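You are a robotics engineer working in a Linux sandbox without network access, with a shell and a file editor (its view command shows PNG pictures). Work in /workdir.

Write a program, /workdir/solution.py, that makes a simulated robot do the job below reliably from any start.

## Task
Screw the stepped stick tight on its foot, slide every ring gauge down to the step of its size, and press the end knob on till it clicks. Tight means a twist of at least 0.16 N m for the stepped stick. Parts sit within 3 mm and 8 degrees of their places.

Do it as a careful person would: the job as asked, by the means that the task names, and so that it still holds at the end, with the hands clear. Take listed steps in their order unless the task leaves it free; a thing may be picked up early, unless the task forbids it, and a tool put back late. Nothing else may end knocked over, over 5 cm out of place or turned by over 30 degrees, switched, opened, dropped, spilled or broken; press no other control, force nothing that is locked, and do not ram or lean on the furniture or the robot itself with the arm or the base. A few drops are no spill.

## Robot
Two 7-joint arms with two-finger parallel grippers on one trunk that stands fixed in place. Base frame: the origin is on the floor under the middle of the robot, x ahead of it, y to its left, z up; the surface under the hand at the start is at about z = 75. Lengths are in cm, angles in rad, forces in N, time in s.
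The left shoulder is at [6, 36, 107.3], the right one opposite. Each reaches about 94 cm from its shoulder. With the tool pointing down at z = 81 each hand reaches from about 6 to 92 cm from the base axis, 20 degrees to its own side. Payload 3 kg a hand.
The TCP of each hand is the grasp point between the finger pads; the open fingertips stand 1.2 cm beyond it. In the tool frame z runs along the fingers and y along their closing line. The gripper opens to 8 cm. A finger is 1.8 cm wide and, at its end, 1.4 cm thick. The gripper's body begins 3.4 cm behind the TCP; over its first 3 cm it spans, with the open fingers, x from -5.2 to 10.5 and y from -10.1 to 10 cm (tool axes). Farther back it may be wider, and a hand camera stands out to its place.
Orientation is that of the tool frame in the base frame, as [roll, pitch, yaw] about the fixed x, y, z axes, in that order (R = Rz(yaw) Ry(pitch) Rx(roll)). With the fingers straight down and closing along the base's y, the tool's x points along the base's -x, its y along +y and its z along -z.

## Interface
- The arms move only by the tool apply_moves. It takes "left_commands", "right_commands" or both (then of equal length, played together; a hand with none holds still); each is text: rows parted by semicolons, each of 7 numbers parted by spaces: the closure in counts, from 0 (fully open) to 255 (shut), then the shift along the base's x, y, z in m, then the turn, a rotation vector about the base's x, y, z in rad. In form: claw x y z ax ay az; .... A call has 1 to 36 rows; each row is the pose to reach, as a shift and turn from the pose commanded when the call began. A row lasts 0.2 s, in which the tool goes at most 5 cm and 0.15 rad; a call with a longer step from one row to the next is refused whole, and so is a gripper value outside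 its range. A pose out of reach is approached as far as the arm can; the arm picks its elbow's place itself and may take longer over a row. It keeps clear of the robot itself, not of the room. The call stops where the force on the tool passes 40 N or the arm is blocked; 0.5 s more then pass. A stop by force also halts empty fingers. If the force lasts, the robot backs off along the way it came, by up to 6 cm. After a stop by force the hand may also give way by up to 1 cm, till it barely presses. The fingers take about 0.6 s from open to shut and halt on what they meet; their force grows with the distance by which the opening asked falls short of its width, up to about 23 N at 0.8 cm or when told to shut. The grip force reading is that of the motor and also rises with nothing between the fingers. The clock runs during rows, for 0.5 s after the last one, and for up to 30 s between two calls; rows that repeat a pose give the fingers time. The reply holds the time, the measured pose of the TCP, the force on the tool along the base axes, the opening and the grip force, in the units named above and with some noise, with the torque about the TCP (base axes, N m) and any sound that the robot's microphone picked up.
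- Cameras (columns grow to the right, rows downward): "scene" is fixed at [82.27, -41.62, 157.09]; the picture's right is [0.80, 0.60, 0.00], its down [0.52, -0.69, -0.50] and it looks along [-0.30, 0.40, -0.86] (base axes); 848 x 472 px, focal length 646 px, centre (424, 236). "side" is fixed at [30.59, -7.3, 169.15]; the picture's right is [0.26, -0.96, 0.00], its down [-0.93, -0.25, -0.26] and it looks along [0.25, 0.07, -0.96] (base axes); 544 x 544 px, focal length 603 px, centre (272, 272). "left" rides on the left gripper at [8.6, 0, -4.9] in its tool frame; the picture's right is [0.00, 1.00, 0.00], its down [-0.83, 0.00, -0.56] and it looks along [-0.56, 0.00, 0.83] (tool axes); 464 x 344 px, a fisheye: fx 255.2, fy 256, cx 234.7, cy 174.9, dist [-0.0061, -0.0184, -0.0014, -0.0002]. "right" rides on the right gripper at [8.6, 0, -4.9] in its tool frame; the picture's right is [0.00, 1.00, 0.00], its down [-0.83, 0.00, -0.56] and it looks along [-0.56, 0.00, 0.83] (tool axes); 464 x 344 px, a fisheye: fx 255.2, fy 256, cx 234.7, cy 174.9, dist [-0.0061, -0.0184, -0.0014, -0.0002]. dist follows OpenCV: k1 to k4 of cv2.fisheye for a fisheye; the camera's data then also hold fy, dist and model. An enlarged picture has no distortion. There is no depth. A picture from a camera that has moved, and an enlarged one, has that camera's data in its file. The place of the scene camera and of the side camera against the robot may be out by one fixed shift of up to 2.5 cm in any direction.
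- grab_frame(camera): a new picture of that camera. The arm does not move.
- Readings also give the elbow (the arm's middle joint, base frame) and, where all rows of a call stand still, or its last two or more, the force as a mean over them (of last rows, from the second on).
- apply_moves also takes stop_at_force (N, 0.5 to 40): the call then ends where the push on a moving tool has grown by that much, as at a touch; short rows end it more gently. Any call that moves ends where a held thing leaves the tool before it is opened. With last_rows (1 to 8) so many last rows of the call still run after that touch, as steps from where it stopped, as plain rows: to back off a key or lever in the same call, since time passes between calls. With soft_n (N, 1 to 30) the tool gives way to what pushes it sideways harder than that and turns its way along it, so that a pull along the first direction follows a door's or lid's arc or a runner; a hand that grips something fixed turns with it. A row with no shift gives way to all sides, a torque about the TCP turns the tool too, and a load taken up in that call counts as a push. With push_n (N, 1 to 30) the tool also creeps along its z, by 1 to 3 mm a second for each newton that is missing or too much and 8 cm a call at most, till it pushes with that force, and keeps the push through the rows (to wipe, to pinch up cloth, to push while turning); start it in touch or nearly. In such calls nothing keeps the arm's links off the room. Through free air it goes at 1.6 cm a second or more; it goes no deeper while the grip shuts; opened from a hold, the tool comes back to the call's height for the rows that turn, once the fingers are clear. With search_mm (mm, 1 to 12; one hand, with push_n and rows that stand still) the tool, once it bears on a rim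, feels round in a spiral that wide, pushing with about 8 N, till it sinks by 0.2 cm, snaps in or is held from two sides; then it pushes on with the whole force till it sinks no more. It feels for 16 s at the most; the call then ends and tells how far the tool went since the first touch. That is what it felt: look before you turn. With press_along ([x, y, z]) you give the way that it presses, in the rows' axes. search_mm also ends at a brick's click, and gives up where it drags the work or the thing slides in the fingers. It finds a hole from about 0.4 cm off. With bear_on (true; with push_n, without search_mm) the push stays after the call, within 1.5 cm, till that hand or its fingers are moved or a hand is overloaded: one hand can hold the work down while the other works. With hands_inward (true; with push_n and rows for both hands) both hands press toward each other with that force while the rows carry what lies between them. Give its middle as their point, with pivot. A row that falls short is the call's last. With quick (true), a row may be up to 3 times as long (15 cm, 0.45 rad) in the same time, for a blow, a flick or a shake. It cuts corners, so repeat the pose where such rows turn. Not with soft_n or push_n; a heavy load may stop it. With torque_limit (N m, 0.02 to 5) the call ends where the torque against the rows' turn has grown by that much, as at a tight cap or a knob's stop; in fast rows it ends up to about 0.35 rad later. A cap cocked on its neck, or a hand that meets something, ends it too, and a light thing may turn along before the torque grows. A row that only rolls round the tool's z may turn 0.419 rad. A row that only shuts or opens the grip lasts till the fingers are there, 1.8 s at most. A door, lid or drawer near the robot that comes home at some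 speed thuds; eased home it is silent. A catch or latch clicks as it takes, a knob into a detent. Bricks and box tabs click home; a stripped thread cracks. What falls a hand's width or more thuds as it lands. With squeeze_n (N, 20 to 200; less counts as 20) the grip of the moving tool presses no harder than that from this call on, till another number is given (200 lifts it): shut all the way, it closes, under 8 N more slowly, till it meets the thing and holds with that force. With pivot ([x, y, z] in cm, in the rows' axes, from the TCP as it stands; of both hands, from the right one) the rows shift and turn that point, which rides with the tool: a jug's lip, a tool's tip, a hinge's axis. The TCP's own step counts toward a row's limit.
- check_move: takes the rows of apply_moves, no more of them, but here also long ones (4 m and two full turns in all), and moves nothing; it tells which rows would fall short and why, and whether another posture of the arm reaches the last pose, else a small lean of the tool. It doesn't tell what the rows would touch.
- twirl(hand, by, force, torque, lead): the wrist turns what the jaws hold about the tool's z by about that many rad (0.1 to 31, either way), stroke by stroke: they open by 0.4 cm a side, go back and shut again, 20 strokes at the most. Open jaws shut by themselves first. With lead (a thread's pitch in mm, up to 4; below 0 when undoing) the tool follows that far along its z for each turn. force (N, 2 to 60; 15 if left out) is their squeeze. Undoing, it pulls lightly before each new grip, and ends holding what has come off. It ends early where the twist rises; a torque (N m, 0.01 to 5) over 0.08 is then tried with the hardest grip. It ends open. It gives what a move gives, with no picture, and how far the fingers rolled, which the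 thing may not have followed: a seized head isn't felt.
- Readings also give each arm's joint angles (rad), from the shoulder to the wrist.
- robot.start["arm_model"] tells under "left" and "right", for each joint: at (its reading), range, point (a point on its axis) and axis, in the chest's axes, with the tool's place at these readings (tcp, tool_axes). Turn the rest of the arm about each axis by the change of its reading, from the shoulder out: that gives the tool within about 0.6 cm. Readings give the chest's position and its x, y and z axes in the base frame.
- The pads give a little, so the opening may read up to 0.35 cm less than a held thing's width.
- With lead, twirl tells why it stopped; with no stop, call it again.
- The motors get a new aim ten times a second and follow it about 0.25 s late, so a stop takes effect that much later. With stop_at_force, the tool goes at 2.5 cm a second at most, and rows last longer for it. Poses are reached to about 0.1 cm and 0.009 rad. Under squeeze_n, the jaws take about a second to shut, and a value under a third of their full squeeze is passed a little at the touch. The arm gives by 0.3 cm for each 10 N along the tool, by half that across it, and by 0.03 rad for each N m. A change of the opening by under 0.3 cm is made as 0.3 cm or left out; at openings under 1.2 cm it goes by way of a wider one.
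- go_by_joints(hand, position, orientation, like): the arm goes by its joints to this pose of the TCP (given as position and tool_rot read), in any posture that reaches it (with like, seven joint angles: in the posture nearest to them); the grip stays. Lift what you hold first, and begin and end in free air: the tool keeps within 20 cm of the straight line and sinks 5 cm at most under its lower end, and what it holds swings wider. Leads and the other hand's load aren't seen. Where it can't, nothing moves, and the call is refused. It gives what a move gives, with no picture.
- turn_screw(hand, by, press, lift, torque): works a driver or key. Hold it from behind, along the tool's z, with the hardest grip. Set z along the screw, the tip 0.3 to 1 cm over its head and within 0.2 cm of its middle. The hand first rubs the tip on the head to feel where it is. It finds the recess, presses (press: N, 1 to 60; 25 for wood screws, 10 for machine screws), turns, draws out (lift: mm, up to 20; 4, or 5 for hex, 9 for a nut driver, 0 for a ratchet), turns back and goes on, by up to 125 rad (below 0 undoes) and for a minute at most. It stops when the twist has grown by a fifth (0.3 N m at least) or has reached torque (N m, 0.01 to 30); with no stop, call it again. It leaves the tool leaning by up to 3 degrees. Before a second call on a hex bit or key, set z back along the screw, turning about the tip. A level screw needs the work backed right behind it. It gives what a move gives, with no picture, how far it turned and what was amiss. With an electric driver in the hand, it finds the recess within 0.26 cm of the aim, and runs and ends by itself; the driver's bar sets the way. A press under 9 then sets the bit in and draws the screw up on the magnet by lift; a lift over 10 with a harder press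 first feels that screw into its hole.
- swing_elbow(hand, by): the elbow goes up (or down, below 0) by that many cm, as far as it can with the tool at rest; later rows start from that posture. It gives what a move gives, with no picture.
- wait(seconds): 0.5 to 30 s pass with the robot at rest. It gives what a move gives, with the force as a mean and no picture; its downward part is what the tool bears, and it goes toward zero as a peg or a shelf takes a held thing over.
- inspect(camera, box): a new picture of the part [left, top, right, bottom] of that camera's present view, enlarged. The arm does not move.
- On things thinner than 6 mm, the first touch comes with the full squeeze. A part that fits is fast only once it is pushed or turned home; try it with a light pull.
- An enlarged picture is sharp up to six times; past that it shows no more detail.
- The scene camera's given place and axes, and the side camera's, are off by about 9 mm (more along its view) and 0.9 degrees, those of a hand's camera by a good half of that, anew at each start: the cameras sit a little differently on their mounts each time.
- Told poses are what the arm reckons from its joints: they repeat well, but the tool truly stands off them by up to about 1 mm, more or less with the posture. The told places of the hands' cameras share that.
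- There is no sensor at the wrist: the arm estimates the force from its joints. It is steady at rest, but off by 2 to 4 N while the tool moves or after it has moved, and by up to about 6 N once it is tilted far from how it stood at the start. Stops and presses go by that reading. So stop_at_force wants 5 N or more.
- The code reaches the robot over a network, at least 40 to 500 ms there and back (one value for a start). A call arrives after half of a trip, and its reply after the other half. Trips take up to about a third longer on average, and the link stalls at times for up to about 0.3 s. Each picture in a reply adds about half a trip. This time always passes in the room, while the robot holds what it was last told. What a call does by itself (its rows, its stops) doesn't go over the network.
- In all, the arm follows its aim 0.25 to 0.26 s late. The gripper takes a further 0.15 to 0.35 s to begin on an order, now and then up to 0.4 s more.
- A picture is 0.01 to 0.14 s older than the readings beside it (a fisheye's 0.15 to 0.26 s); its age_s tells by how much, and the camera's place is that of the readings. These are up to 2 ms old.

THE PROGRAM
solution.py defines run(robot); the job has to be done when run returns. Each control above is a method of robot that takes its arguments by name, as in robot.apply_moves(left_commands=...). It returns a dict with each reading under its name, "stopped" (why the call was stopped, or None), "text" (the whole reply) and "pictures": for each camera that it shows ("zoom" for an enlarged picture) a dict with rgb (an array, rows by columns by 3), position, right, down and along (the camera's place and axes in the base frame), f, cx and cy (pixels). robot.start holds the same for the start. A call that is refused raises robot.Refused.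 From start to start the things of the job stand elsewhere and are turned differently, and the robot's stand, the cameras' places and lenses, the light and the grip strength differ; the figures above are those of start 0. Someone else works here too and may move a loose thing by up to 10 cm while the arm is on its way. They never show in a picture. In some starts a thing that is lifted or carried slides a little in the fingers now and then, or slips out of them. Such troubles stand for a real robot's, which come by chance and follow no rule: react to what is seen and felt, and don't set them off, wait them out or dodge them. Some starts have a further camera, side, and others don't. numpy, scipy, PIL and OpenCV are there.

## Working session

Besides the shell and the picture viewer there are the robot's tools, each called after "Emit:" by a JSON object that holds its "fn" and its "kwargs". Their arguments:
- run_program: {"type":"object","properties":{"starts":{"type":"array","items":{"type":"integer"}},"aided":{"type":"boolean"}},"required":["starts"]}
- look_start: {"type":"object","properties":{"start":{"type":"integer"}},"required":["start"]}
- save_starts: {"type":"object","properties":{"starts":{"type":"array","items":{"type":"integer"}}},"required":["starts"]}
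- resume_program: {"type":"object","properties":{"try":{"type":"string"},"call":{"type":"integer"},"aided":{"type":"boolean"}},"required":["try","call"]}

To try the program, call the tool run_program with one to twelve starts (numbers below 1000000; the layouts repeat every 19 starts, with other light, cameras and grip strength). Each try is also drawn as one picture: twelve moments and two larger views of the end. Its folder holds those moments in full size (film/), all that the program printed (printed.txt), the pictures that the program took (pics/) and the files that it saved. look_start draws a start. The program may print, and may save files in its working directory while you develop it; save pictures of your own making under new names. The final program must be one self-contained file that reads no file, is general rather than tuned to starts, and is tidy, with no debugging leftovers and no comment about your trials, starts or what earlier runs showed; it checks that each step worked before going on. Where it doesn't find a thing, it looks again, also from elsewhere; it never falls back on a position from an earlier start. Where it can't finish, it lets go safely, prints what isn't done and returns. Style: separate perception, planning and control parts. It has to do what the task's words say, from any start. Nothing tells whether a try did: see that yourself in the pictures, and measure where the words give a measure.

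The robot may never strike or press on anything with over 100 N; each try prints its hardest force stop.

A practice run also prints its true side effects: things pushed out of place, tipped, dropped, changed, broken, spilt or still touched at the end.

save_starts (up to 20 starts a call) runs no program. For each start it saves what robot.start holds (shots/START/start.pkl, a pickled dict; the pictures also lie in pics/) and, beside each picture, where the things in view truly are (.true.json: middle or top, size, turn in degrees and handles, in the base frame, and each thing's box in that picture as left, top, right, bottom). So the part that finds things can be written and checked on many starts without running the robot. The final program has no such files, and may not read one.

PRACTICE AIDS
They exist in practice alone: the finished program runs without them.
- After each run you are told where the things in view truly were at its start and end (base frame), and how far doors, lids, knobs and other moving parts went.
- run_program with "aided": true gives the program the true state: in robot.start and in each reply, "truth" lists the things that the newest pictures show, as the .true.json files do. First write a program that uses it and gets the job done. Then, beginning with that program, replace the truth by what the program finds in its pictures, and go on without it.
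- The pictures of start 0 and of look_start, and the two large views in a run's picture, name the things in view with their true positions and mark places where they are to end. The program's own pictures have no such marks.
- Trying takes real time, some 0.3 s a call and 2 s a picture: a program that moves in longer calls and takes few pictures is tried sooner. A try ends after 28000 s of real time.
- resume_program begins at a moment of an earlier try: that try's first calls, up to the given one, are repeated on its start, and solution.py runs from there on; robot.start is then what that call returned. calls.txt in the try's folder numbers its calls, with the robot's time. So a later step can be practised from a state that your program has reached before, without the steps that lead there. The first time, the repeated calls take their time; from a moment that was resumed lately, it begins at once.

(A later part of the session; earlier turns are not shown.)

```bash
cd /workdir/dev; ls; wc -l p*.py; cat build.sh; cat p7_plan.py
```

```text
build.sh
c0.py
c1.py
calls.py
dbg.py
dl.py
ds.py
e1.py
e10.py
e11.py
e12.py
e2.py
e3.py
e4.py
e5.py
e6.py
e7.py
e8.py
e9.py
ed.py
ev.sh
exp2.py
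exp_base.py
final.py
k1.py
k2.py
k3.py
lib.py
lib_old.py
m1.py
mk_close.py
mk_knob.py
p0_head.py
p1_geom.py
p2_parts.py
p3_view.py
p4_colour.py
p5_fit.py
p6_find.py
p6_relief.py
p6_scene.py
p7_plan.py
p8_arm.py
p9_job.py
s1.py
s2.py
s3.py
s4.py
s5.py
s6.py
s7.py
s8.py
sheet.py
sheet2.py
t_cal.py
t_col.py
t_col2.py
t_elb.py
t_foot.py
t_foot2.py
t_guess.py
t_ih.py
t_ih2.py
t_kin.py
t_legs.py
t_loc.py
t_ov.py
t_p2.py
t_park.py
t_peg.py
t_plan.py
t_rel.py
t_route.py
t_seat.py
t_shape.py
t_shape2.py
t_stick.py
t_sv.py
t_wood.py
u1.py
u2.py
u3.py
v1.py
v2.py
wrap.py
x30.py
x_elb.py
    15 p0_head.py
   180 p1_geom.py
   112 p2_parts.py
   177 p3_view.py
   102 p4_colour.py
   159 p5_fit.py
   281 p6_find.py
   118 p6_relief.py
   145 p6_scene.py
   332 p7_plan.py
   144 p8_arm.py
   490 p9_job.py
  2255 total
#!/bin/sh
cd /workdir/dev
cat p0_head.py p1_geom.py p2_parts.py p3_view.py p4_colour.py p5_fit.py p6_find.py p6_relief.py p6_scene.py p7_plan.py p8_arm.py p9_job.py > final.py
cat final.py "$@" > ../solution.py
python3 -c "import runpy; runpy.run_path('/workdir/solution.py')" && wc -l final.py

# ======================================================================================================
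# Planning
# ======================================================================================================

HEADINGS = np.radians(np.arange(-180, 180, 10))
MOST_DROP = 3.5
THREADING_TILT = np.radians(38)


def stacked(poses):
    return np.array([pose.p for pose in poses]), np.array([pose.R for pose in poses])


def by_cost(cost, count):
    """The indices of the lowest finite costs, the lowest first."""
    return [k for k in np.argsort(cost)[:count] if np.isfinite(cost[k])]


def strain(arm, places, rotations):
    """A cost for N tool poses that grows toward the limits of the arm's reach, and is infinite beyond."""
    joints, reached = arm.kinematics.elbow_up(places, rotations)
    return np.where(reached, 5 * np.maximum(0.45 - arm.kinematics.slack(joints), 0), np.inf)


def off_easy_heading(arm, headings):
    """How far headings are from the one at which the hand points away from its own shoulder."""
    return np.abs(wrap(headings + 0.35 * arm.side))


def hand_cloud(opening, load=None):
    """Points on the whole hand and on what it holds."""
    held = [load.frame.to_world(load.shape.sparse_surface)] if load else []
    return np.vstack([HAND_BODY, finger_points(opening, 0.1), *held])


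def is_clear(relief, poses, cloud, margin=1.0):
    places, rotations = stacked(poses)
    return bool(np.all(relief.lowest(places, rotations, cloud, margin) + 0.2 < places[:, 2]))


def forearm_is_clear(kinematics, relief, postures):
    """For each posture whether the elbow and the forearm keep off the walls and all that is on the table."""
    joints = kinematics.forward(postures)[2]
    elbow, wrist = joints[:, 3, None], joints[:, 4, None]
    middles = elbow + np.linspace(0, 1, len(FOREARM))[:, None] * (wrist - elbow)
    lower_half = unit(np.vstack([circle(1.0, 8), circle(1.0, 8) - UP, -UP]))
    points = middles[:, :, None] + FOREARM[:, None, None] * lower_half - UP
    return np.all(relief.top_under(points, 2.6) < points[..., 2], axis=(1, 2))


def elbow_astray(arm):
    """How far an arm's elbow is from where it would be if it were right up."""
    kinematics = arm.kinematics
    usual = kinematics.elbow_up(*kinematics.forward(arm.joints)[:2])[0][0]
    return float(np.linalg.norm(np.subtract(*kinematics.forward([usual, arm.joints])[2][:, 3])))


def swivels(kinematics, relief, cloud, joints):
    """The postures that an arm can change to with the hand and the forearm clear, the most usual first."""
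    for posture in kinematics.swivelled(joints):
        between = np.linspace(joints, posture, 7)
        sway = [Pose(p, R) for p, R in zip(*kinematics.forward(between)[:2])]
        if is_clear(relief, sway, cloud) and forearm_is_clear(kinematics, relief, between[2:]).all():
            yield posture


def plan_legs(arm, relief, cloud, path, beyond):
    """A path in legs that keep the forearm clear, also on a further path; or None.

    Each leg comes with the posture that the arm is to take before it, if it is to change."""
    kinematics, whole = arm.kinematics, [*path, *beyond]
    postures = kinematics.along(arm.joints, whole)
    if postures is None:
        return None
    clear = forearm_is_clear(kinematics, relief, postures)
    if clear.all():
        return [(None, path)]
    latest, plans = min(np.argmin(clear), len(path)), []
    for cut in {latest, latest * 2 // 3, latest // 3, 0}:
        for posture in swivels(kinematics, relief, cloud, postures[cut - 1] if cut else arm.joints):
            after = kinematics.along(posture, whole[cut:])
            if after is not None and forearm_is_clear(kinematics, relief, after).all():
                plans.append((abs([posture, *after][-1][2]), [(None, path[:cut]), (posture, path[cut:])]))
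                break
    return min(plans, key=lambda plan: plan[0])[1] if plans else None


def routes(start, goal, relief, cloud):
    """Paths from one pose to another that rise just clear of what lies between, the best first."""
    for margin, laps in itertools.product((1.6, 0.8), (0, 1, -1)):
        places, rotations = stacked([start, *poses_between(start, goal, laps, step=1.5, step_angle=0.06)])
        needed = ndimage.maximum_filter1d(relief.lowest(places, rotations, cloud, margin) + margin, 5)
        z = np.maximum(places[:, 2], needed)
        places[:, 2] = np.minimum(np.maximum.accumulate(z), np.maximum.accumulate(z[::-1])[::-1])
        if z.max() < TABLE + 60:
            kept = [0, *range(0, len(z) - 1, 2), -1, -1]
            corners = [start, *(Pose(places[k], rotations[k]) for k in kept), goal]
            yield [pose for a, b in zip(corners, corners[1:]) for pose in poses_between(a, b, step=3.2)]


def looking_at(arm, point, heading, tilt, distance, off_middle=0.0):
    """The tool pose at which the arm's camera sees a point from a distance."""
    axes = tool_axes(np.radians(heading), np.radians(tilt))
    camera = axes @ arm.camera.R
    return Pose(point - unit(camera[:, 2] + off_middle * camera[:, 0]) * distance - axes @ arm.camera.p, axes)


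def side_views(scene, arm):
    """Poses from which the arm's camera sees the whole stand from the side."""
    poses = [looking_at(arm, scene.foot.at(9.0), arm.side * heading, tilt, 20.0)
             for tilt in (-20, -8) for heading in (100, 140, 180, 60)]
    return [pose for pose in poses if is_clear(scene.relief(), [pose], hand_cloud(8.0))]


def calibration_views(scene, arm):
    """Poses that show the foot from near and far and from several sides."""
    poses = [looking_at(arm, scene.foot.at(1.0), arm.side * heading, *rest) for heading, *rest in
             [(0, 34, 32), (0, 34, 18), (30, 45, 20, 0.25), (90, 10, 19, -0.3), (180, 0, 20), (180, 0, 30, 0.3)]]
    return [pose for pose in poses if is_clear(scene.relief(), [pose], hand_cloud(0.0), margin=2.0)]


def held_tilt(held):
    """The tilt that the tool has when the part it holds is upright."""
    return float(np.arctan2(held.axis[0], -held.axis[2]))


def as_held(part, pose):
    """A part in the frame of the tool. A ring is the same either way up, and is taken the way that suits."""
    held = part.seen_from(pose)
    return held.flipped() if part.shape.bore and not -0.9 < held_tilt(held) <= np.pi - 0.9 else held


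@dataclass(frozen=True)
class Grasp:
    arm: "Arm"
    part: Part
    pose: Pose
    opening: float
    width: float
    cost: float

    @property
    def held(self):
        return as_held(self.part, self.pose)


def grasp_poses(part, grip, reliefs, opening, width, margin):
    """Tool poses with the pads on a stretch of the part and the hand clear, and a cost for each.

    The reliefs are those without and with the part."""
    closing = circle(1.0, 72 if abs(part.axis[2]) < 0.5 else 36) @ part.frame.R.T
    closing = closing[np.abs(closing[:, 2]) < 0.45]
    down = unit(closing * closing[:, 2:] - UP)
    plumb = np.stack([np.cross(closing, down), closing, down], axis=-1)
    tilts, shifts = np.array(list(itertools.product((-14, 0, 12, 24, 32, 38), (0.0, -0.35, 0.35)))).T
    rotations = (plumb[:, None] @ turn(np.outer(np.radians(tilts), [0, 1, 0]))).reshape(-1, 3, 3)
    places = (part.at(np.mean(grip)) + 0.3 * UP + shifts[:, None] * plumb[:, None, :, 0]).reshape(-1, 3)
    if grip is STICK.grip:
        # Near the pads' corner, so that the shoulder of the next step passes their edge as the stick swings.
        toward_collar = -rotations[:, :, 0] * np.sign(rotations[:, :, 0] @ part.axis)[:, None] * part.lies
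        places = part.at(np.mean(grip)) - 0.37 * toward_collar - 0.62 * rotations[:, :, 2]
    places[:, 2] = np.max([places[:, 2],
                           reliefs[0].lowest(places, rotations, finger_points(opening, width), margin) + 0.1,
                           reliefs[1].lowest(places, rotations, HAND_BODY, margin + 0.6) + 0.1], axis=0)
    line = part.at(np.linspace(*grip, 12)[:, None])
    overlap = on_pads((line - places[:, None]) @ rotations).mean(axis=1)
    cost = 4 * (1 - overlap) + np.tile(np.abs(shifts), len(plumb)) + 2 * np.abs(rotations[:, 2, 1])
    good = overlap > (0.9 if part.shape is STICK else 0.4)
    return places[good], rotations[good], cost[good]


def best_tilt(shape):
    """A ring is best held aslant, so that the stick passes the hand."""
    return THREADING_TILT if shape.bore else 0.0


def plan_grasps(scene, arms, part, tilt=0.0, grip=None, shunned=()):
    """Ways to take a part from above, the best first. Those like the shunned ones come late."""
    grip, reliefs, grasps = grip or part.shape.grip, (scene.relief(part.shape), scene.relief()), []
    width = 2 * part.shape.radius_at(np.mean(grip))
    for play, margin, risk in ((1.2, 0.4, 0.0), (0.7, 0.2, 1.0), (0.7, 0.0, 2.5)):
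        places, rotations, cost = grasp_poses(part, grip, reliefs, width + play, width, margin)
        if not len(cost):
            continue
        poses = [Pose(p, R) for p, R in zip(places, rotations)]
        tilts = (np.arcsin(rotations[:, 2, 0]) if part.shape is STICK
                 else np.array([held_tilt(as_held(part, pose)) for pose in poses]))
        cost += risk + 2.5 * np.abs(tilts - tilt)
        for failed in shunned:
            if failed.part.shape is part.shape:
                cost += 2.0 * np.abs(rotations[:, :, 1] @ failed.pose.R[:, 1]) ** 8
        for arm in arms:
            far_side = np.maximum(-arm.side * part.middle[1] / 15 + 0.5, 0)
            total = (cost + far_side + 0.2 * off_easy_heading(arm, np.arctan2(rotations[:, 1, 0], rotations[:, 0, 0]))
                     + np.maximum(strain(arm, places, rotations), strain(arm, places + 8 * UP, rotations)))
            grasps += [Grasp(arm, part, poses[k], width + play, width, total[k]) for k in by_cost(total, 25)]
    return sorted(grasps, key=lambda grasp: grasp.cost)


def upright_axes(held, headings):
    """The tool's axes at these headings that hold a part upright."""
    axes = tool_axes(0.0, held_tilt(held))
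    return turn(np.multiply.outer(headings, UP)) @ turn_onto(axes @ held.axis, UP) @ axes


def seating(scene, held, opening, headings):
    """Tool poses at these headings that hold a part in its place, and how far over each the hand must stop."""
    rotations = upright_axes(held, headings)
    places = scene.place_of(held.shape).origin - rotations @ held.origin
    relief, width = scene.relief(held.shape), 2 * held.shape.radius_at(np.mean(held.shape.grip))
    lowest = np.maximum(relief.lowest(places, rotations, HAND_BODY, 1.6, off_stand=0.2) + 0.3,
                        relief.lowest(places, rotations, finger_points(opening, width), 0.4, off_stand=0.1) + 0.1)
    return places, rotations, np.maximum(lowest - places[:, 2], 0)


def can_be_seated(scene, grasp):
    """Whether a ring or the knob can go to its place just as it is grasped."""
    drop = seating(scene, grasp.held, grasp.opening, np.zeros(1))[2][0]
    return drop < MOST_DROP if grasp.part.shape.bore else drop < 0.2 and abs(held_tilt(grasp.held)) < 1.5


def entry_height(scene, shape):
    """How far over its place a part meets the stud or the stick's tip."""
    return STUD_TOP - BOSS_TOP if shape is STICK else STICK.length - shape.seat


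def plan_hovering(scene, arm, held, opening, gap):
    """Poses that hold a part in line with the stand, a gap over the stud or the tip, the best first."""
    places, rotations, drops = seating(scene, held, opening, HEADINGS)
    above = places + (entry_height(scene, held.shape) + gap) * UP
    cost = (drops + 0.5 * off_easy_heading(arm, HEADINGS)
            + np.maximum(strain(arm, places, rotations), strain(arm, above, rotations)))
    return [Pose(above[k], rotations[k]) for k in by_cost(cost, 8) if drops[k] < MOST_DROP + 2]


def threading_hold(ring):
    """How a ring sits in the hand that threads it."""
    return Part(ring, np.zeros(3), UP).seen_from(Pose((RING_HEIGHT / 2 + 0.3) * UP, tool_axes(0.0, THREADING_TILT)))


def plan_lowering(scene, pose, held, opening):
    """How far over its place a held part is, and the lowest that the hand can bring it at this heading."""
    heading = np.arctan2(pose.R[1, 0], pose.R[0, 0])
    over = pose.to_world(held.origin)[2] - scene.place_of(held.shape).origin[2]
    return over, seating(scene, held, opening, np.array([heading]))[2][0]


def erecting_path(grasp):
    """The way from a grasp of the lying stick's top step to the stick standing on its collar."""
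    stick, start = grasp.part, grasp.pose
    hinge = unit(np.cross(stick.axis, UP))
    rim = stick.origin - STICK.radius * np.cross(hinge, stick.axis)
    grip = stick.at(np.mean(STICK.grip))
    lean = turn_vector(turn_onto(start.R[:, 2], -UP))
    path = []
    for share in np.linspace(0, 1, 25)[1:]:
        righted = turn(share * lean)
        place = rim + turn(share * stick.tilt * hinge) @ (grip - rim) + righted @ (start.p - grip)
        path.append(Pose(place, righted @ start.R))
    return path


def can_be_erected(scene, grasp):
    """Whether the stick stands already, or can swing upright between the pads with the hand clear all the way."""
    if not grasp.part.lies:
        return True
    return abs(grasp.pose.R[2, 1]) < 0.05 and is_clear(scene.relief(STICK), erecting_path(grasp)[2:], HAND_BODY)


def free_spots(scene, part):
    """Places on the bare table with room for the hand all around, the nearest to a part first."""
    grid, relief = Relief.grid, scene.relief(part.shape)
    room = ndimage.distance_transform_edt(relief.heights == 0)[::5, ::5] / grid.scale - part.shape.length / 2
    spots = grid.points()[::5, ::5]
    off_foot = np.linalg.norm((spots - scene.foot.origin)[..., :2], axis=-1)
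    allowed = ((spots[..., 0] > 40) & (spots[..., 0] < scene.foot.origin[0] + 3) & (np.abs(spots[..., 1]) < 36)
               & (off_foot > 13 + part.shape.length / 2) & (room > 2.0))
    cost = np.linalg.norm(spots - part.middle, axis=-1) + 12 * np.maximum(4.5 - room, 0)
    return [spots[row, column] for column, row in peaks(np.where(allowed, -cost, -999), -998, 5, 4)]


def at_rest(part):
    """How a part comes to lie when it is let go just over the bare table."""
    if part.shape is STICK and part.lies:
        return lying_stick(part, *STICK_RESTS[0])
    return Part(part.shape, np.append(part.middle[:2], TABLE), UP)


def plan_setting_down(scene, arm, held, opening):
    """Poses that lay a held part on a free spot: the stick as it is, the others as flat as the hand can."""
    now, relief = arm.pose, scene.relief(held.shape)
    heading = now.swing_and_twist()[1]
    if held.shape is STICK:
        rotations = turn(np.outer(HEADINGS - heading, UP)) @ now.R
    else:
        rotations = tool_axes(HEADINGS, np.clip(held_tilt(held), -0.25, THREADING_TILT + 0.05))
    plans = []
    for spot in free_spots(scene, held.carried_by(now)):
        places = spot - rotations @ held.middle
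        places[:, 2] = relief.lowest(places, rotations, hand_cloud(opening, held), 0.6) + 0.05
        cost = (10 * (places[:, 2] - places[:, 2].min()) + 0.3 * np.abs(wrap(HEADINGS - heading))
                + strain(arm, places, rotations))
        plans += [Pose(places[k], rotations[k]) for k in by_cost(cost, 3) if places[k, 2] < places[:, 2].min() + 0.3]
    return plans


COLLAR_OPENING = 5.0


def on_collar(foot, heading):
    """The tool pose that takes the collar with the pads' corners, leaned so that the camera passes the stick."""
    axes = turn(np.radians(11) * level(heading)) @ tool_axes(heading, np.radians(40))
    to_corner = axes @ [-np.sin(np.radians(40)), 0.0, np.cos(np.radians(40))]
    return Pose(foot.at(BOSS_TOP + 1.4) - 0.65 * to_corner - 0.25 * level(heading), axes)


def plan_tightening(scene, arms):
    """Strokes that turn the collar clockwise, each as an arm and its poses, the best first."""
    poses = [on_collar(scene.foot, heading) for heading in HEADINGS]
    places, rotations = stacked(poses)
    relief = scene.relief(STICK)
    blocked = places[:, 2] < np.maximum(relief.lowest(places, rotations, HAND_BODY, 0.8) + 0.1,
                                        relief.lowest(places, rotations, finger_points(COLLAR_OPENING), 0.2) + 0.1)
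    plans = []
    for arm in arms:
        cost = np.where(blocked, np.inf, strain(arm, places, rotations) + 0.3 * off_easy_heading(arm, HEADINGS))
        for count, shortness in ((6, 0.0), (4, 1.5)):
            worst = np.max([np.roll(cost, back) for back in range(count)], axis=0) + shortness
            plans += [(worst[k], arm, [on_collar(scene.foot, HEADINGS[k] - np.radians(2.5 * n))
                                       for n in range(4 * count - 3)]) for k in by_cost(worst, 3)]
    return [plan[1:] for plan in sorted(plans, key=lambda plan: plan[0])]
```

```bash
cd /workdir/dev; cat p8_arm.py
```

```text
# ======================================================================================================
# Control
# ======================================================================================================

class Setback(Exception):
    """A step did not come out as planned."""


class Arm:
    """One arm with its gripper and camera. Its poses are in the frame that both arms share."""

    FULL_OPENING = 8.0
    MOST_ROWS = 36
    SMALLEST_BOX = 78

    def __init__(self, robot, hand):
        start = robot.start
        self.robot, self.hand, self.readings = robot, hand, start
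        self.side = 1 if hand == "left" else -1
        self.parking = Pose(np.array([42.0, 36.0 * self.side, 118.0]), tool_axes(np.pi, 0.0))
        self.mount = Mount()
        self.kinematics = Kinematics(start["arm_model"][hand], start["chest position"], start["chest axes"])
        self.lens = start["pictures"][hand]
        camera = camera_pose(self.lens)
        self.camera = Pose(self.pose.to_local(camera.p), self.pose.R.T @ camera.R)
        self.opening, self.load = self.FULL_OPENING, None
        self.shut = self.parked = self.heard_click = False

    def reading(self, name):
        return np.array(self.readings[f"{self.hand}_{name}"], float)

    @property
    def pose(self):
        axes = Rotation.from_euler("xyz", self.reading("tool_rot")).as_matrix()
        return Pose(self.reading("position") + self.mount.offset, axes)

    @property
    def joints(self):
        return self.reading("joint angles")

    @property
    def width(self):
        return float(self.reading("width"))

    def call(self, control, **arguments):
        try:
            reply = getattr(self.robot, control)(**arguments)
        except self.robot.Refused as refusal:
            raise Setback(f"{control} was refused: {refusal}") from None
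        self.heard_click |= any(line.startswith("heard") and ("snap" in line or "click" in line)
                                for line in reply["text"].splitlines())
        return reply

    def rows(self, path):
        """The rows for a path, as the argument of a move."""
        now, closure = self.pose, 255 if self.shut else round(255 * (1 - self.opening / self.FULL_OPENING))
        rows, last = [], np.zeros(3)
        for pose in path:
            short = turn_vector(pose.R @ now.R.T)
            last = min(short, short - 2 * np.pi * unit(short), key=lambda vector: np.linalg.norm(vector - last))
            rows.append([*(pose.p - now.p) / 100, *last])
        return {f"{self.hand}_commands": ";".join(f"{closure} " + " ".join(f"{v:.5f}" for v in row) for row in rows)}

    def can_follow(self, path):
        """Whether the robot itself finds that the arm reaches the poses of a path."""
        stride = -(-len(path) // self.MOST_ROWS)
        return "fall short" not in self.call("check_move", **self.rows(path[::-1][::stride][::-1]))["text"]

    def follow(self, path, touch=None):
        """Go along a path. With a touch (N), stop at such a push; tells whether that happened."""
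        options = {"stop_at_force": touch} if touch else {}
        path, self.parked = list(path), False
        while path:
            now = self.pose
            leg = list(itertools.takewhile(lambda pose: np.linalg.norm(turn_vector(pose.R @ now.R.T)) < 2.8,
                                           path[:self.MOST_ROWS - 1]))
            path = path[len(leg):]
            self.readings = self.call("apply_moves", **self.rows(leg + leg[-1:]), **options)
            stopped = self.readings["stopped"]
            if stopped and touch and "the force on the tool" in stopped:
                return True
            if stopped:
                raise Setback(f"the {self.hand} arm was stopped: {stopped}")
            if np.linalg.norm(self.pose.p - leg[-1].p) > 1.2:
                raise Setback(f"the {self.hand} arm fell short")
        return False

    def go_straight(self, goal, step=3.0, touch=None):
        return self.follow(poses_between(self.pose, goal, step=step), touch)

    def rise(self, height, step=3.0, touch=None):
        """Go straight up, or down if the height is below zero."""
        return self.go_straight(self.pose.shifted(height * UP), step, touch)

    def ease_to(self, goal):
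        """Go straight to a pose close by things, the last bit slowly. Tells whether the hand got there."""
        near = goal.shifted(0.6 * unit(self.pose.p - goal.p))
        path = poses_between(self.pose, near, step=0.4) + poses_between(near, goal, step=0.12)
        return not self.follow(path, touch=7) or self.pose.p[2] < goal.p[2] + 0.3

    def feel_down(self, force):
        """Go down till the load bears on something, feel around for its hole, and push it home."""
        self.readings = self.call("apply_moves", **self.rows([self.pose] * 2), push_n=force, search_mm=5,
                                  press_along=[0, 0, -1])

    def set_fingers(self, shut):
        self.shut = shut
        self.readings = self.call("apply_moves", **self.rows([self.pose] * 3))

    def open(self, opening=None):
        """Let go, and open as wide as asked or as the fingers were before they shut."""
        self.opening, self.load = opening or self.opening, None
        self.set_fingers(shut=False)

    def grip(self, width, most_over=0.3):
        """Shut the fingers on something that should be this wide."""
        self.set_fingers(shut=True)
        if not -0.4 < self.width - width < most_over:
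            raise Setback(f"the fingers shut to {self.width:.1f} cm instead of {width:.1f} cm")

    def take_posture(self, joints):
        """Change to another posture with the tool at the same pose."""
        if np.abs(joints - self.joints).max() > 0.08:
            self.readings = self.call("go_by_joints", hand=self.hand, position=self.reading("position").tolist(),
                                      orientation=self.reading("tool_rot").tolist(), like=joints.tolist())

    def rest(self):
        self.readings = self.call("wait", seconds=0.5)

    def twirl(self, angle):
        self.readings = self.call("twirl", hand=self.hand, by=angle, force=20, torque=0.22, lead=THREAD_PITCH_MM)

    def picture_of(self, point, radius):
        """An enlarged picture of a ball of this radius about a point."""
        pose, lens = self.pose.shifted(-self.mount.offset), self.lens
        local = self.mount.correct(Pose(pose.to_world(self.camera.p), pose.R @ self.camera.R)).to_local(point)
        size = np.array(lens["rgb"].shape[1::-1])
        half = np.clip(lens["f"] * np.arctan2(radius, np.linalg.norm(local)), self.SMALLEST_BOX / 2, size.min() / 2)
        centre = (lens["cx"], lens["cy"]) + lens["f"] * angle_between(local, UP) * unit(local[:2])
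        centre = np.clip(centre, half, size - half)
        box = np.clip(np.round([centre - half, centre + half]), 0, size).astype(int).ravel().tolist()
        zoom = self.call("inspect", camera=self.hand, box=box)["pictures"]["zoom"]
        return View(zoom["rgb"], camera_pose(zoom), zoom["f"], (zoom["cx"], zoom["cy"]), self.mount)
```

```bash
cd /workdir/dev; cat p9_job.py
```

```text
# ======================================================================================================
# The job
# ======================================================================================================

STATIONS = [(58, 19, 115), (52, 8, 113), (64, 27, 116)]
NUDGES = [(0, 0, 0), (0, 0, 0), (0.14, 0, 0), (-0.14, 0, 0), (0, 0.14, 0), (0, -0.14, 0)]
SEATED = 0.25
KNOB_PRESS = 22
MOST_SETBACKS_IN_A_ROW, MOST_STEPS = 8, 90


class Job:
    """The state of the work, and its steps. A step may end early, when it has only made room for itself."""

    def __init__(self, robot):
        self.arms = [Arm(robot, "left"), Arm(robot, "right")]
        self.scene, self.shunned, self.cleared = None, [], set()
        self.calibrated = self.up_to_date = self.tight = self.clicked = False
        self.setbacks = 0

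    # ---- Moving about --------------------------------------------------------------------------------

    def surroundings(self, arm):
        """The relief that an arm must keep clear of, and the points of its hand and its load."""
        relief = self.scene.relief() if self.scene else unseen_relief(max(53.5, abs(arm.pose.p[1]) + 13))
        return relief, hand_cloud(round(arm.width, 1), arm.load)

    def reach(self, arm, goal, beyond=()):
        """Take an arm to a pose over all that is in the way, if it can go there and on along a further path."""
        relief, cloud = self.surroundings(arm)
        for path in routes(arm.pose, goal, relief, cloud):
            legs = plan_legs(arm, relief, cloud, path, beyond)
            if not legs:
                continue
            if goal is not arm.parking:
                for other in self.arms:
                    if other is not arm:
                        self.park(other)
            if arm.can_follow([*path, *beyond]):
                for posture, leg in legs:
                    if posture is not None:
                        arm.take_posture(posture)
                    arm.follow(leg)
                return True
        return False

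    def go(self, arm, goals, then_down=0.0):
        """Take an arm to the first of these poses that it can reach and go down from."""
        if not any(self.reach(arm, goal, poses_between(goal, goal.shifted(-then_down * UP))) for goal in goals):
            raise Setback(f"the {arm.hand} arm finds no way")

    def park(self, arm):
        if not arm.parked:
            self.go(arm, [arm.parking])
            self.raise_elbow(arm)
            arm.parked = True

    def raise_elbow(self, arm):
        arm.take_posture(next(swivels(arm.kinematics, *self.surroundings(arm), arm.joints), arm.joints))

    def straighten(self, arm):
        """An elbow wanders as the arm works. Bring it back up, with the hand well over everything."""
        if not arm.parked and elbow_astray(arm) > 9.0:
            self.reach(arm, arm.pose.shifted(max(TABLE + 30 - arm.pose.p[2], 0) * UP))
            for _ in range(2):
                self.raise_elbow(arm)

    def working_first(self):
        return sorted(self.arms, key=lambda arm: arm.parked)

    def in_turn(self, choices):
        """The choices, with another one first after each setback."""
        return choices[self.setbacks:] + choices[:self.setbacks]

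    # ---- Looking -------------------------------------------------------------------------------------

    def photograph(self, arm):
        """Pictures from a station above the table: those that cover it, and close-ups of all that may be a part."""
        x, y, z = STATIONS[max(self.setbacks - 1, 0) % len(STATIONS)]
        below = np.array([x, arm.side * y, TABLE])
        self.go(arm, [Pose(below + (z - TABLE) * UP, tool_axes(0.0, np.radians(24)))])
        arm.set_fingers(shut=True)
        wide = arm.picture_of(below, 50)
        arm.mount.cast = colour_cast(wide)
        covering = [wide, *(arm.picture_of(below + (ahead, left, 0), 15) for ahead in (-10, 19) for left in (-14, 14))]
        overview = Overview(covering)
        foot = self.scene.foot if self.calibrated else guess_foot([overview])
        sought = LOOSE[len(self.scene.stand):] if self.calibrated else LOOSE
        roughs = [rough for shape in sought for rough in guess(overview, shape, foot)] if foot else []
        close_ups = [arm.picture_of(rough.middle, rough.shape.length / 2 + 2.5) for rough in roughs]
        arm.open()
        return covering, close_ups

    def calibrate(self):
        """Find the errors of both hands' cameras and the foot's exact place, from views of the foot."""
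        places = {}
        for arm in self.working_first():
            views = []
            for pose in calibration_views(self.scene, arm):
                if self.reach(arm, pose):
                    arm.rest()
                    views.append(arm.picture_of(self.scene.foot.at(1.0), 7.0))
            foot, share = fit_part(self.scene.foot, views, (1.5, 1.0, *CLOSE_IN[:5], 0.08), LEVEL, mount=arm.mount)
            if len(views) < 3 or share < 0.4:
                raise Setback(f"the {arm.hand} camera does not show the foot well")
            self.scene.foot, places[arm] = foot, foot.origin
        self.scene.foot = Part(FOOT, np.mean(list(places.values()), axis=0), UP)
        for arm, place in places.items():
            arm.mount.offset = self.scene.foot.origin - place
        self.calibrated = True

    def survey(self):
        """Look over the whole table and find everything anew."""
        if self.calibrated:
            self.recheck_stand()
        stations = [self.photograph(arm) for arm in self.working_first()]
        if not self.calibrated:
            self.scene = rough_scene(stations)
            if not self.scene:
                raise Setback("the foot is not to be seen")
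            self.calibrate()
        self.scene = read_scene(stations, self.scene.foot, self.scene.stand)
        self.up_to_date = True

    def view_stand(self):
        """A picture of the stand from the side."""
        arm = self.working_first()[0]
        self.go(arm, self.in_turn(side_views(self.scene, arm)))
        arm.open(max(arm.opening, 4.0))
        return arm.picture_of(self.scene.foot.at(9.0), 7.5)

    def look_on_stick(self, shape):
        """See whether a ring or the knob is on the stick, and how high."""
        scene = self.scene
        part, share = find_on_stick(self.view_stand(), shape, scene.stand[0])
        scene.stand = [other for other in scene.stand if other.shape is not shape]
        if share > 0.25:
            scene.stand.append(replace(scene.place_of(shape), origin=scene.foot.at(part.origin[2] - TABLE)))
        return share > 0.25

    def recheck_stand(self):
        """After a setback the stick may have fallen off the stud, or a part may have dropped onto the stick."""
        scene = self.scene
        if self.tight:
            self.look_on_stick(next((ring for ring in RINGS if scene.over_seat(ring) > SEATED), KNOB))
            return
        scene.stand = [scene.place_of(STICK)]
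        if stick_on_foot(self.view_stand(), scene) is None:
            scene.stand = []

    def look_again(self, arm, part):
        """A close look at a loose part, which may have been moved."""
        view = arm.picture_of(part.middle, part.shape.length / 2 + 1.6)
        seen, share = find_again(part, view, self.scene.parts(part.shape))
        if share < least_share(part.shape):
            raise Setback(f"the {part.shape.name} is not where it was")
        self.scene.loose[part.shape] = seen
        return seen

    def look_in_hand(self, arm):
        """See how a part sits in the hand. Gives the pictures, which also show what is right under it."""
        arm.rest()
        held = arm.load.carried_by(arm.pose)
        views = ([arm.picture_of(held.at(8.0), 4.5), arm.picture_of(held.origin, 5.5)] if held.shape is STICK
                 else [arm.picture_of(held.at(-0.6), 3.2)])
        held, share = find_in_hand(held, views, arm.pose.R[:, 1])
        if share < (0.42 if held.shape is STICK else 0.25):
            raise Setback(f"the {held.shape.name} is not in the hand as it should be")
        arm.load = as_held(held, arm.pose)
        return views

    # ---- Taking and setting down ---------------------------------------------------------------------

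    def loose(self, shape):
        if shape not in self.scene.loose:
            raise Setback(f"the {shape.name} is not to be seen")
        return self.scene.loose[shape]

    def grasps(self, part, **wishes):
        return plan_grasps(self.scene, self.arms, part, shunned=self.shunned, **wishes)[:16]

    def take(self, grasps):
        """Take a part by the first grasp in reach. Gives that grasp, or None if a close look calls for a new plan."""
        self.straighten(grasps[0].arm)
        for grasp in grasps:
            above = grasp.pose.shifted((3.5 + 0.6 * grasp.part.shape.length) * UP)
            if self.reach(grasp.arm, above, poses_between(above, grasp.pose)):
                break
        else:
            self.shunned += grasps[:1]
            raise Setback("no grasp is in reach")
        arm = grasp.arm
        arm.open(grasp.opening)
        part = self.look_again(arm, grasp.part)
        shift = (part.frame.to_world(grasp.part.frame.to_local(grasp.pose.p)) - grasp.pose.p
                 if part.shape is STICK and part.lies else part.middle - grasp.part.middle) * (1, 1, 0)
        if np.linalg.norm(shift) > 0.35 or angle_between(part.axis, grasp.part.axis) > 0.25:
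            return None
        grasp = replace(grasp, part=part, pose=grasp.pose.shifted(shift))
        self.shunned.append(grasp)
        arm.go_straight(grasp.pose.shifted(2.0 * UP), step=1.5)
        if not arm.ease_to(grasp.pose):
            raise Setback(f"the hand met something on its way to the {part.shape.name}")
        arm.grip(grasp.width, most_over=0.12 if part.shape is STICK else 0.3)
        self.shunned.pop()
        arm.load = as_held(self.scene.loose.pop(part.shape), arm.pose)
        return replace(grasp, pose=arm.pose)

    def set_down(self, arm):
        """Lay what an arm holds on a free spot."""
        poses = plan_setting_down(self.scene, arm, arm.load, arm.opening)
        self.go(arm, [pose.shifted(2.0 * UP) for pose in poses], then_down=2.0)
        arm.rise(-2.0, step=0.3, touch=6)
        part = at_rest(arm.load.carried_by(arm.pose))
        arm.open()
        arm.rise(3.5 + 0.6 * part.shape.length, step=1.5)
        self.look_again(arm, part)

    def put_aside(self, part):
        """Move a part to a free spot; if it is hemmed in, the nearest neighbour that isn't."""
        def distance(other):
            points = other.frame.to_world(other.shape.sparse_surface)
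            return 0.0 if other is part else np.linalg.norm(points - part.middle, axis=1).min()

        for other in sorted(self.scene.loose.values(), key=distance):
            grip = STICK_BALANCE if other.shape is STICK and other.lies else None
            grasps = self.grasps(other, grip=grip) if distance(other) < 10 else []
            if grasps:
                grasp = self.take(grasps)
                if grasp:
                    grasp.arm.rise(2.0, step=0.7)
                    self.set_down(grasp.arm)
                return
        raise Setback(f"the hand has no room to take the {part.shape.name}")

    def aim(self, arm, gap, nudge):
        """Bring what an arm holds in line with the stand, a gap over it, by what its camera shows of both."""
        scene, shape = self.scene, arm.load.shape
        top = scene.stand[0] if scene.stand else scene.foot
        target = scene.place_of(shape).at(entry_height(scene, shape) + gap)
        for _ in range(4):
            views = self.look_in_hand(arm)
            held = arm.load.carried_by(arm.pose)
            seen = target + axis_as_seen(top, views, [held, *scene.stand[1:]]) + nudge
            axes = turn_onto(held.axis, UP) @ arm.pose.R
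            arm.go_straight(Pose(seen - axes @ arm.load.origin, axes), step=0.5)
            if np.linalg.norm((seen - held.origin)[:2]) < 0.25 and held.tilt < (0.02 if shape is STICK else 0.1):
                return

    def insert(self, arm, least, most):
        """Lower what an arm holds onto the stand, till it comes to rest between two heights over its place."""
        scene, shape = self.scene, arm.load.shape
        entry = entry_height(scene, shape)
        self.go(arm, plan_hovering(scene, arm, arm.load, arm.opening, 1.8), then_down=entry + 1.8)
        for nudge in NUDGES if shape is STICK else NUDGES[:3]:
            self.aim(arm, 1.2, nudge)
            over, lowest = plan_lowering(scene, arm.pose, arm.load, arm.opening)
            if shape.bore:
                arm.rise(max(lowest, 0.08) - over, step=0.4, touch=8)
            elif shape is KNOB:
                arm.rise(entry + 0.4 - over, step=0.4, touch=6)
                arm.feel_down(KNOB_PRESS)
            else:
                arm.rise(-over, step=0.15, touch=6)
            over = plan_lowering(scene, arm.pose, arm.load, arm.opening)[0]
            if least < over < most or (shape is KNOB and arm.heard_click):
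                return
            arm.rise(entry + 1.2 - over, step=1.0)
        raise Setback(f"the {shape.name} does not go on")

    # ---- The steps -----------------------------------------------------------------------------------

    def in_the_way(self):
        """A part that must leave the foot's side while the hand can still get there, or None."""
        scene = self.scene
        built = replace(scene, stand=[scene.place_of(STICK)], loose={})
        near = sorted((part for part in scene.loose.values() if part.shape is not STICK and scene.off_foot(part) < 14),
                      key=scene.off_foot)
        for part in near:
            if part.shape in self.cleared:
                continue
            grasps = plan_grasps(built, self.arms, part, best_tilt(part.shape))[:8]
            if scene.off_foot(part) < 7.0 or not any(g.cost < 3.2 and can_be_seated(built, g) for g in grasps):
                return part
            self.cleared.add(part.shape)
        return near[0] if near and not plan_tightening(scene, self.arms) else None

    def mount_stick(self):
        """Stand the stick on the foot's stud."""
        scene, stick, obstacle = self.scene, self.loose(STICK), self.in_the_way()
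        grasps = [] if obstacle else [grasp for grasp in self.grasps(stick) if can_be_erected(scene, grasp)]
        if not grasps:
            return self.put_aside(obstacle or stick)
        grasp = self.take(grasps)
        if not grasp:
            return
        arm = grasp.arm
        if stick.lies:
            self.erect(grasp)
        arm.rise(2.0, step=0.7)
        self.insert(arm, 0.25, 0.8)
        arm.open()
        scene.stand.append(scene.place_of(STICK))

    def erect(self, grasp):
        """Raise the top of the lying stick, so that it swings upright between the pads; if it doesn't, lay it back."""
        arm, path, grip = grasp.arm, erecting_path(grasp), np.mean(STICK.grip)
        hinge = arm.load.at(grip)
        arm.follow(path)
        arm.load = Part(STICK, arm.pose.to_world(hinge) - grip * UP, UP).seen_from(arm.pose)
        try:
            self.look_in_hand(arm)
        except Setback:
            arm.follow([*path[::-1], grasp.pose], touch=15)
            arm.open()
            raise

    def screw_stick(self):
        """Spin the stick down its thread by the top step, then tighten it by the collar."""
        for attempt in range(3):
            rise = stick_on_foot(self.view_stand(), self.scene)
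            if rise is None:
                raise Setback("the stick does not stand on the foot")
            if rise < 0.17:
                return self.tighten_collar()
            if attempt < 2:
                self.spin_down(rise)
        raise Setback("the stick does not go down its thread")

    def spin_down(self, rise):
        arm, grip = self.working_first()[0], self.scene.place_of(STICK).at(rise + np.mean(STICK.grip) + 0.3)
        self.go(arm, [Pose(grip + 3.5 * UP, tool_axes(heading * arm.side, 0.0)) for heading in (1.5, 0.5, 2.5)], 4.0)
        arm.open(3.0)
        arm.rise(-3.5, step=0.5, touch=6)
        for _ in range(2):
            arm.twirl(np.pi * (10 * rise / THREAD_PITCH_MM + 1.3))
        arm.open()

    def tighten_collar(self):
        """Turn the collar with the hardest grip till the fingers slip on it, which takes well over the twist asked."""
        for arm, stroke in self.in_turn(plan_tightening(self.scene, self.arms)):
            above = stroke[0].shifted((STICK.length + 1.0) * UP)
            if self.reach(arm, above, [*poses_between(above, stroke[0]), *stroke]):
                break
        else:
            raise Setback("the collar is out of reach")
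        stick = self.scene.stand[0]
        arm.open(COLLAR_OPENING)
        if not arm.ease_to(stroke[0]):
            raise Setback("the hand met something on its way to the collar")
        before = None
        for _ in range(10):
            arm.go_straight(stroke[0])
            arm.rest()
            view = arm.picture_of(stick.at(4.0), 3.0)
            if before and not has_turned(before, view, stick):
                self.tight = True
                return
            before = view
            arm.grip(2 * STICK.radius)
            arm.follow(stroke[1:])
            arm.open()
            arm.follow(stroke[::-1])
        raise Setback("the stick goes on turning")

    def fetch(self, shape):
        """Take a ring or the knob so that it can go to its place. Gives the arm, or None if room was made instead."""
        part = self.loose(shape)
        grasps = [grasp for grasp in self.grasps(part, tilt=best_tilt(shape)) if can_be_seated(self.scene, grasp)]
        grasp = self.take(grasps) if grasps else self.put_aside(part)
        if grasp:
            grasp.arm.rise(2.0, step=0.7)
            return grasp.arm
        return None

    def slide_on_ring(self, ring):
        if self.scene.over_seat(ring) < np.inf:
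            return self.lead_down(ring)
        arm = self.fetch(ring)
        if arm:
            self.insert(arm, -0.8, entry_height(self.scene, ring) - 0.7)
            arm.open()
            if not self.look_on_stick(ring):
                raise Setback(f"the {ring.name} is not on the stick")

    def lead_down(self, ring):
        """Take hold of a ring that hangs above its step, which squares it, and push it down."""
        scene, arm, held, opening = self.scene, self.working_first()[0], threading_hold(ring), 2 * ring.radius + 1.2
        self.go(arm, plan_hovering(scene, arm, held, opening, 1.8), then_down=entry_height(scene, ring) + 1.8)
        arm.open(opening)
        over, lowest = plan_lowering(scene, arm.pose, held, opening)
        hold = max(scene.over_seat(ring), lowest)
        arm.rise(hold - over, step=0.5, touch=8)
        arm.set_fingers(shut=True)
        arm.rise(max(lowest, 0.08) - hold, step=0.2, touch=12)
        arm.open()
        self.look_on_stick(ring)
        if scene.over_seat(ring) > SEATED:
            raise Setback(f"the {ring.name} does not go down to its step")

    def put_on_knob(self):
        arm = self.fetch(KNOB)
        if not arm:
            return
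        arm.heard_click = False
        try:
            self.insert(arm, -0.8, 0.45)
            arm.open()
        finally:
            self.clicked = arm.heard_click
        if not self.look_on_stick(KNOB):
            raise Setback("the knob is not on the stick")

    def press_knob(self):
        """Press on the knob's top with the shut fingers."""
        arm, top = self.working_first()[0], self.scene.place_of(KNOB).at(KNOB.length + 1.2)
        self.go(arm, [Pose(top + 2.0 * UP, tool_axes(heading * arm.side, 0.0)) for heading in (1.5, 0.0, 3.0)], 2.0)
        arm.heard_click = False
        arm.set_fingers(shut=True)
        arm.rise(-3.2, step=0.12, touch=28)
        arm.rise(4.0, step=1.0)
        self.look_on_stick(KNOB)
        self.clicked = arm.heard_click or self.scene.over_seat(KNOB) < 0.1
        if not self.clicked:
            raise Setback("the knob does not click")

    # ---- The course of the work ----------------------------------------------------------------------

    def remaining(self):
        """What isn't done yet, in its order: the words for each step, and the step."""
        over = {shape: self.scene.over_seat(shape) if self.scene else np.inf for shape in LOOSE}
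        steps = [(over[STICK] == np.inf, "standing the stepped stick on its foot", self.mount_stick),
                 (not self.tight, "screwing the stepped stick tight", self.screw_stick),
                 *((over[ring] > SEATED, f"sliding down the {ring.name}", functools.partial(self.slide_on_ring, ring))
                   for ring in RINGS),
                 (over[KNOB] == np.inf, "putting on the end knob", self.put_on_knob),
                 (not self.clicked, "pressing the end knob till it clicks", self.press_knob)]
        return [(words, step) for left, words, step in steps if left]

    def let_go(self, arm):
        """Free the hand without dropping anything, and lift it clear."""
        arm.rest()
        if arm.load and arm.width > 0.5:
            with contextlib.suppress(Setback):
                self.set_down(arm)
        if arm.load and arm.width > 0.5:
            arm.rise(TABLE - arm.pose.p[2], step=0.5, touch=6)
        arm.open()
        arm.rise(max(TABLE + 22 - arm.pose.p[2], 0.0), step=2.0)

    def recover(self):
        self.up_to_date = False
        for arm in self.arms:
            if not arm.parked:
                with contextlib.suppress(Setback):
                    self.let_go(arm)

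    def work(self):
        fewest_left = len(self.remaining())
        for _ in range(MOST_STEPS):
            if not self.remaining() or self.setbacks >= MOST_SETBACKS_IN_A_ROW:
                return
            try:
                step = self.remaining()[0][1] if self.up_to_date else self.survey
                step()
            except Setback as setback:
                print(f"Setback: {setback}.")
                self.setbacks += 1
                self.recover()
            if len(self.remaining()) < fewest_left:
                fewest_left, self.setbacks = len(self.remaining()), 0

    def finish(self):
        """Bring both hands clear and say how the work stands."""
        if self.remaining():
            self.recover()
        for arm in self.arms:
            with contextlib.suppress(Setback):
                self.park(arm)
        left = ", ".join(words for words, _ in self.remaining())
        print(f"Not done: {left}." if left else "Done: the stick is tight, and the rings and the knob are on.")


def run(robot):
    job = Job(robot)
    try:
        job.work()
    finally:
        job.finish()
```

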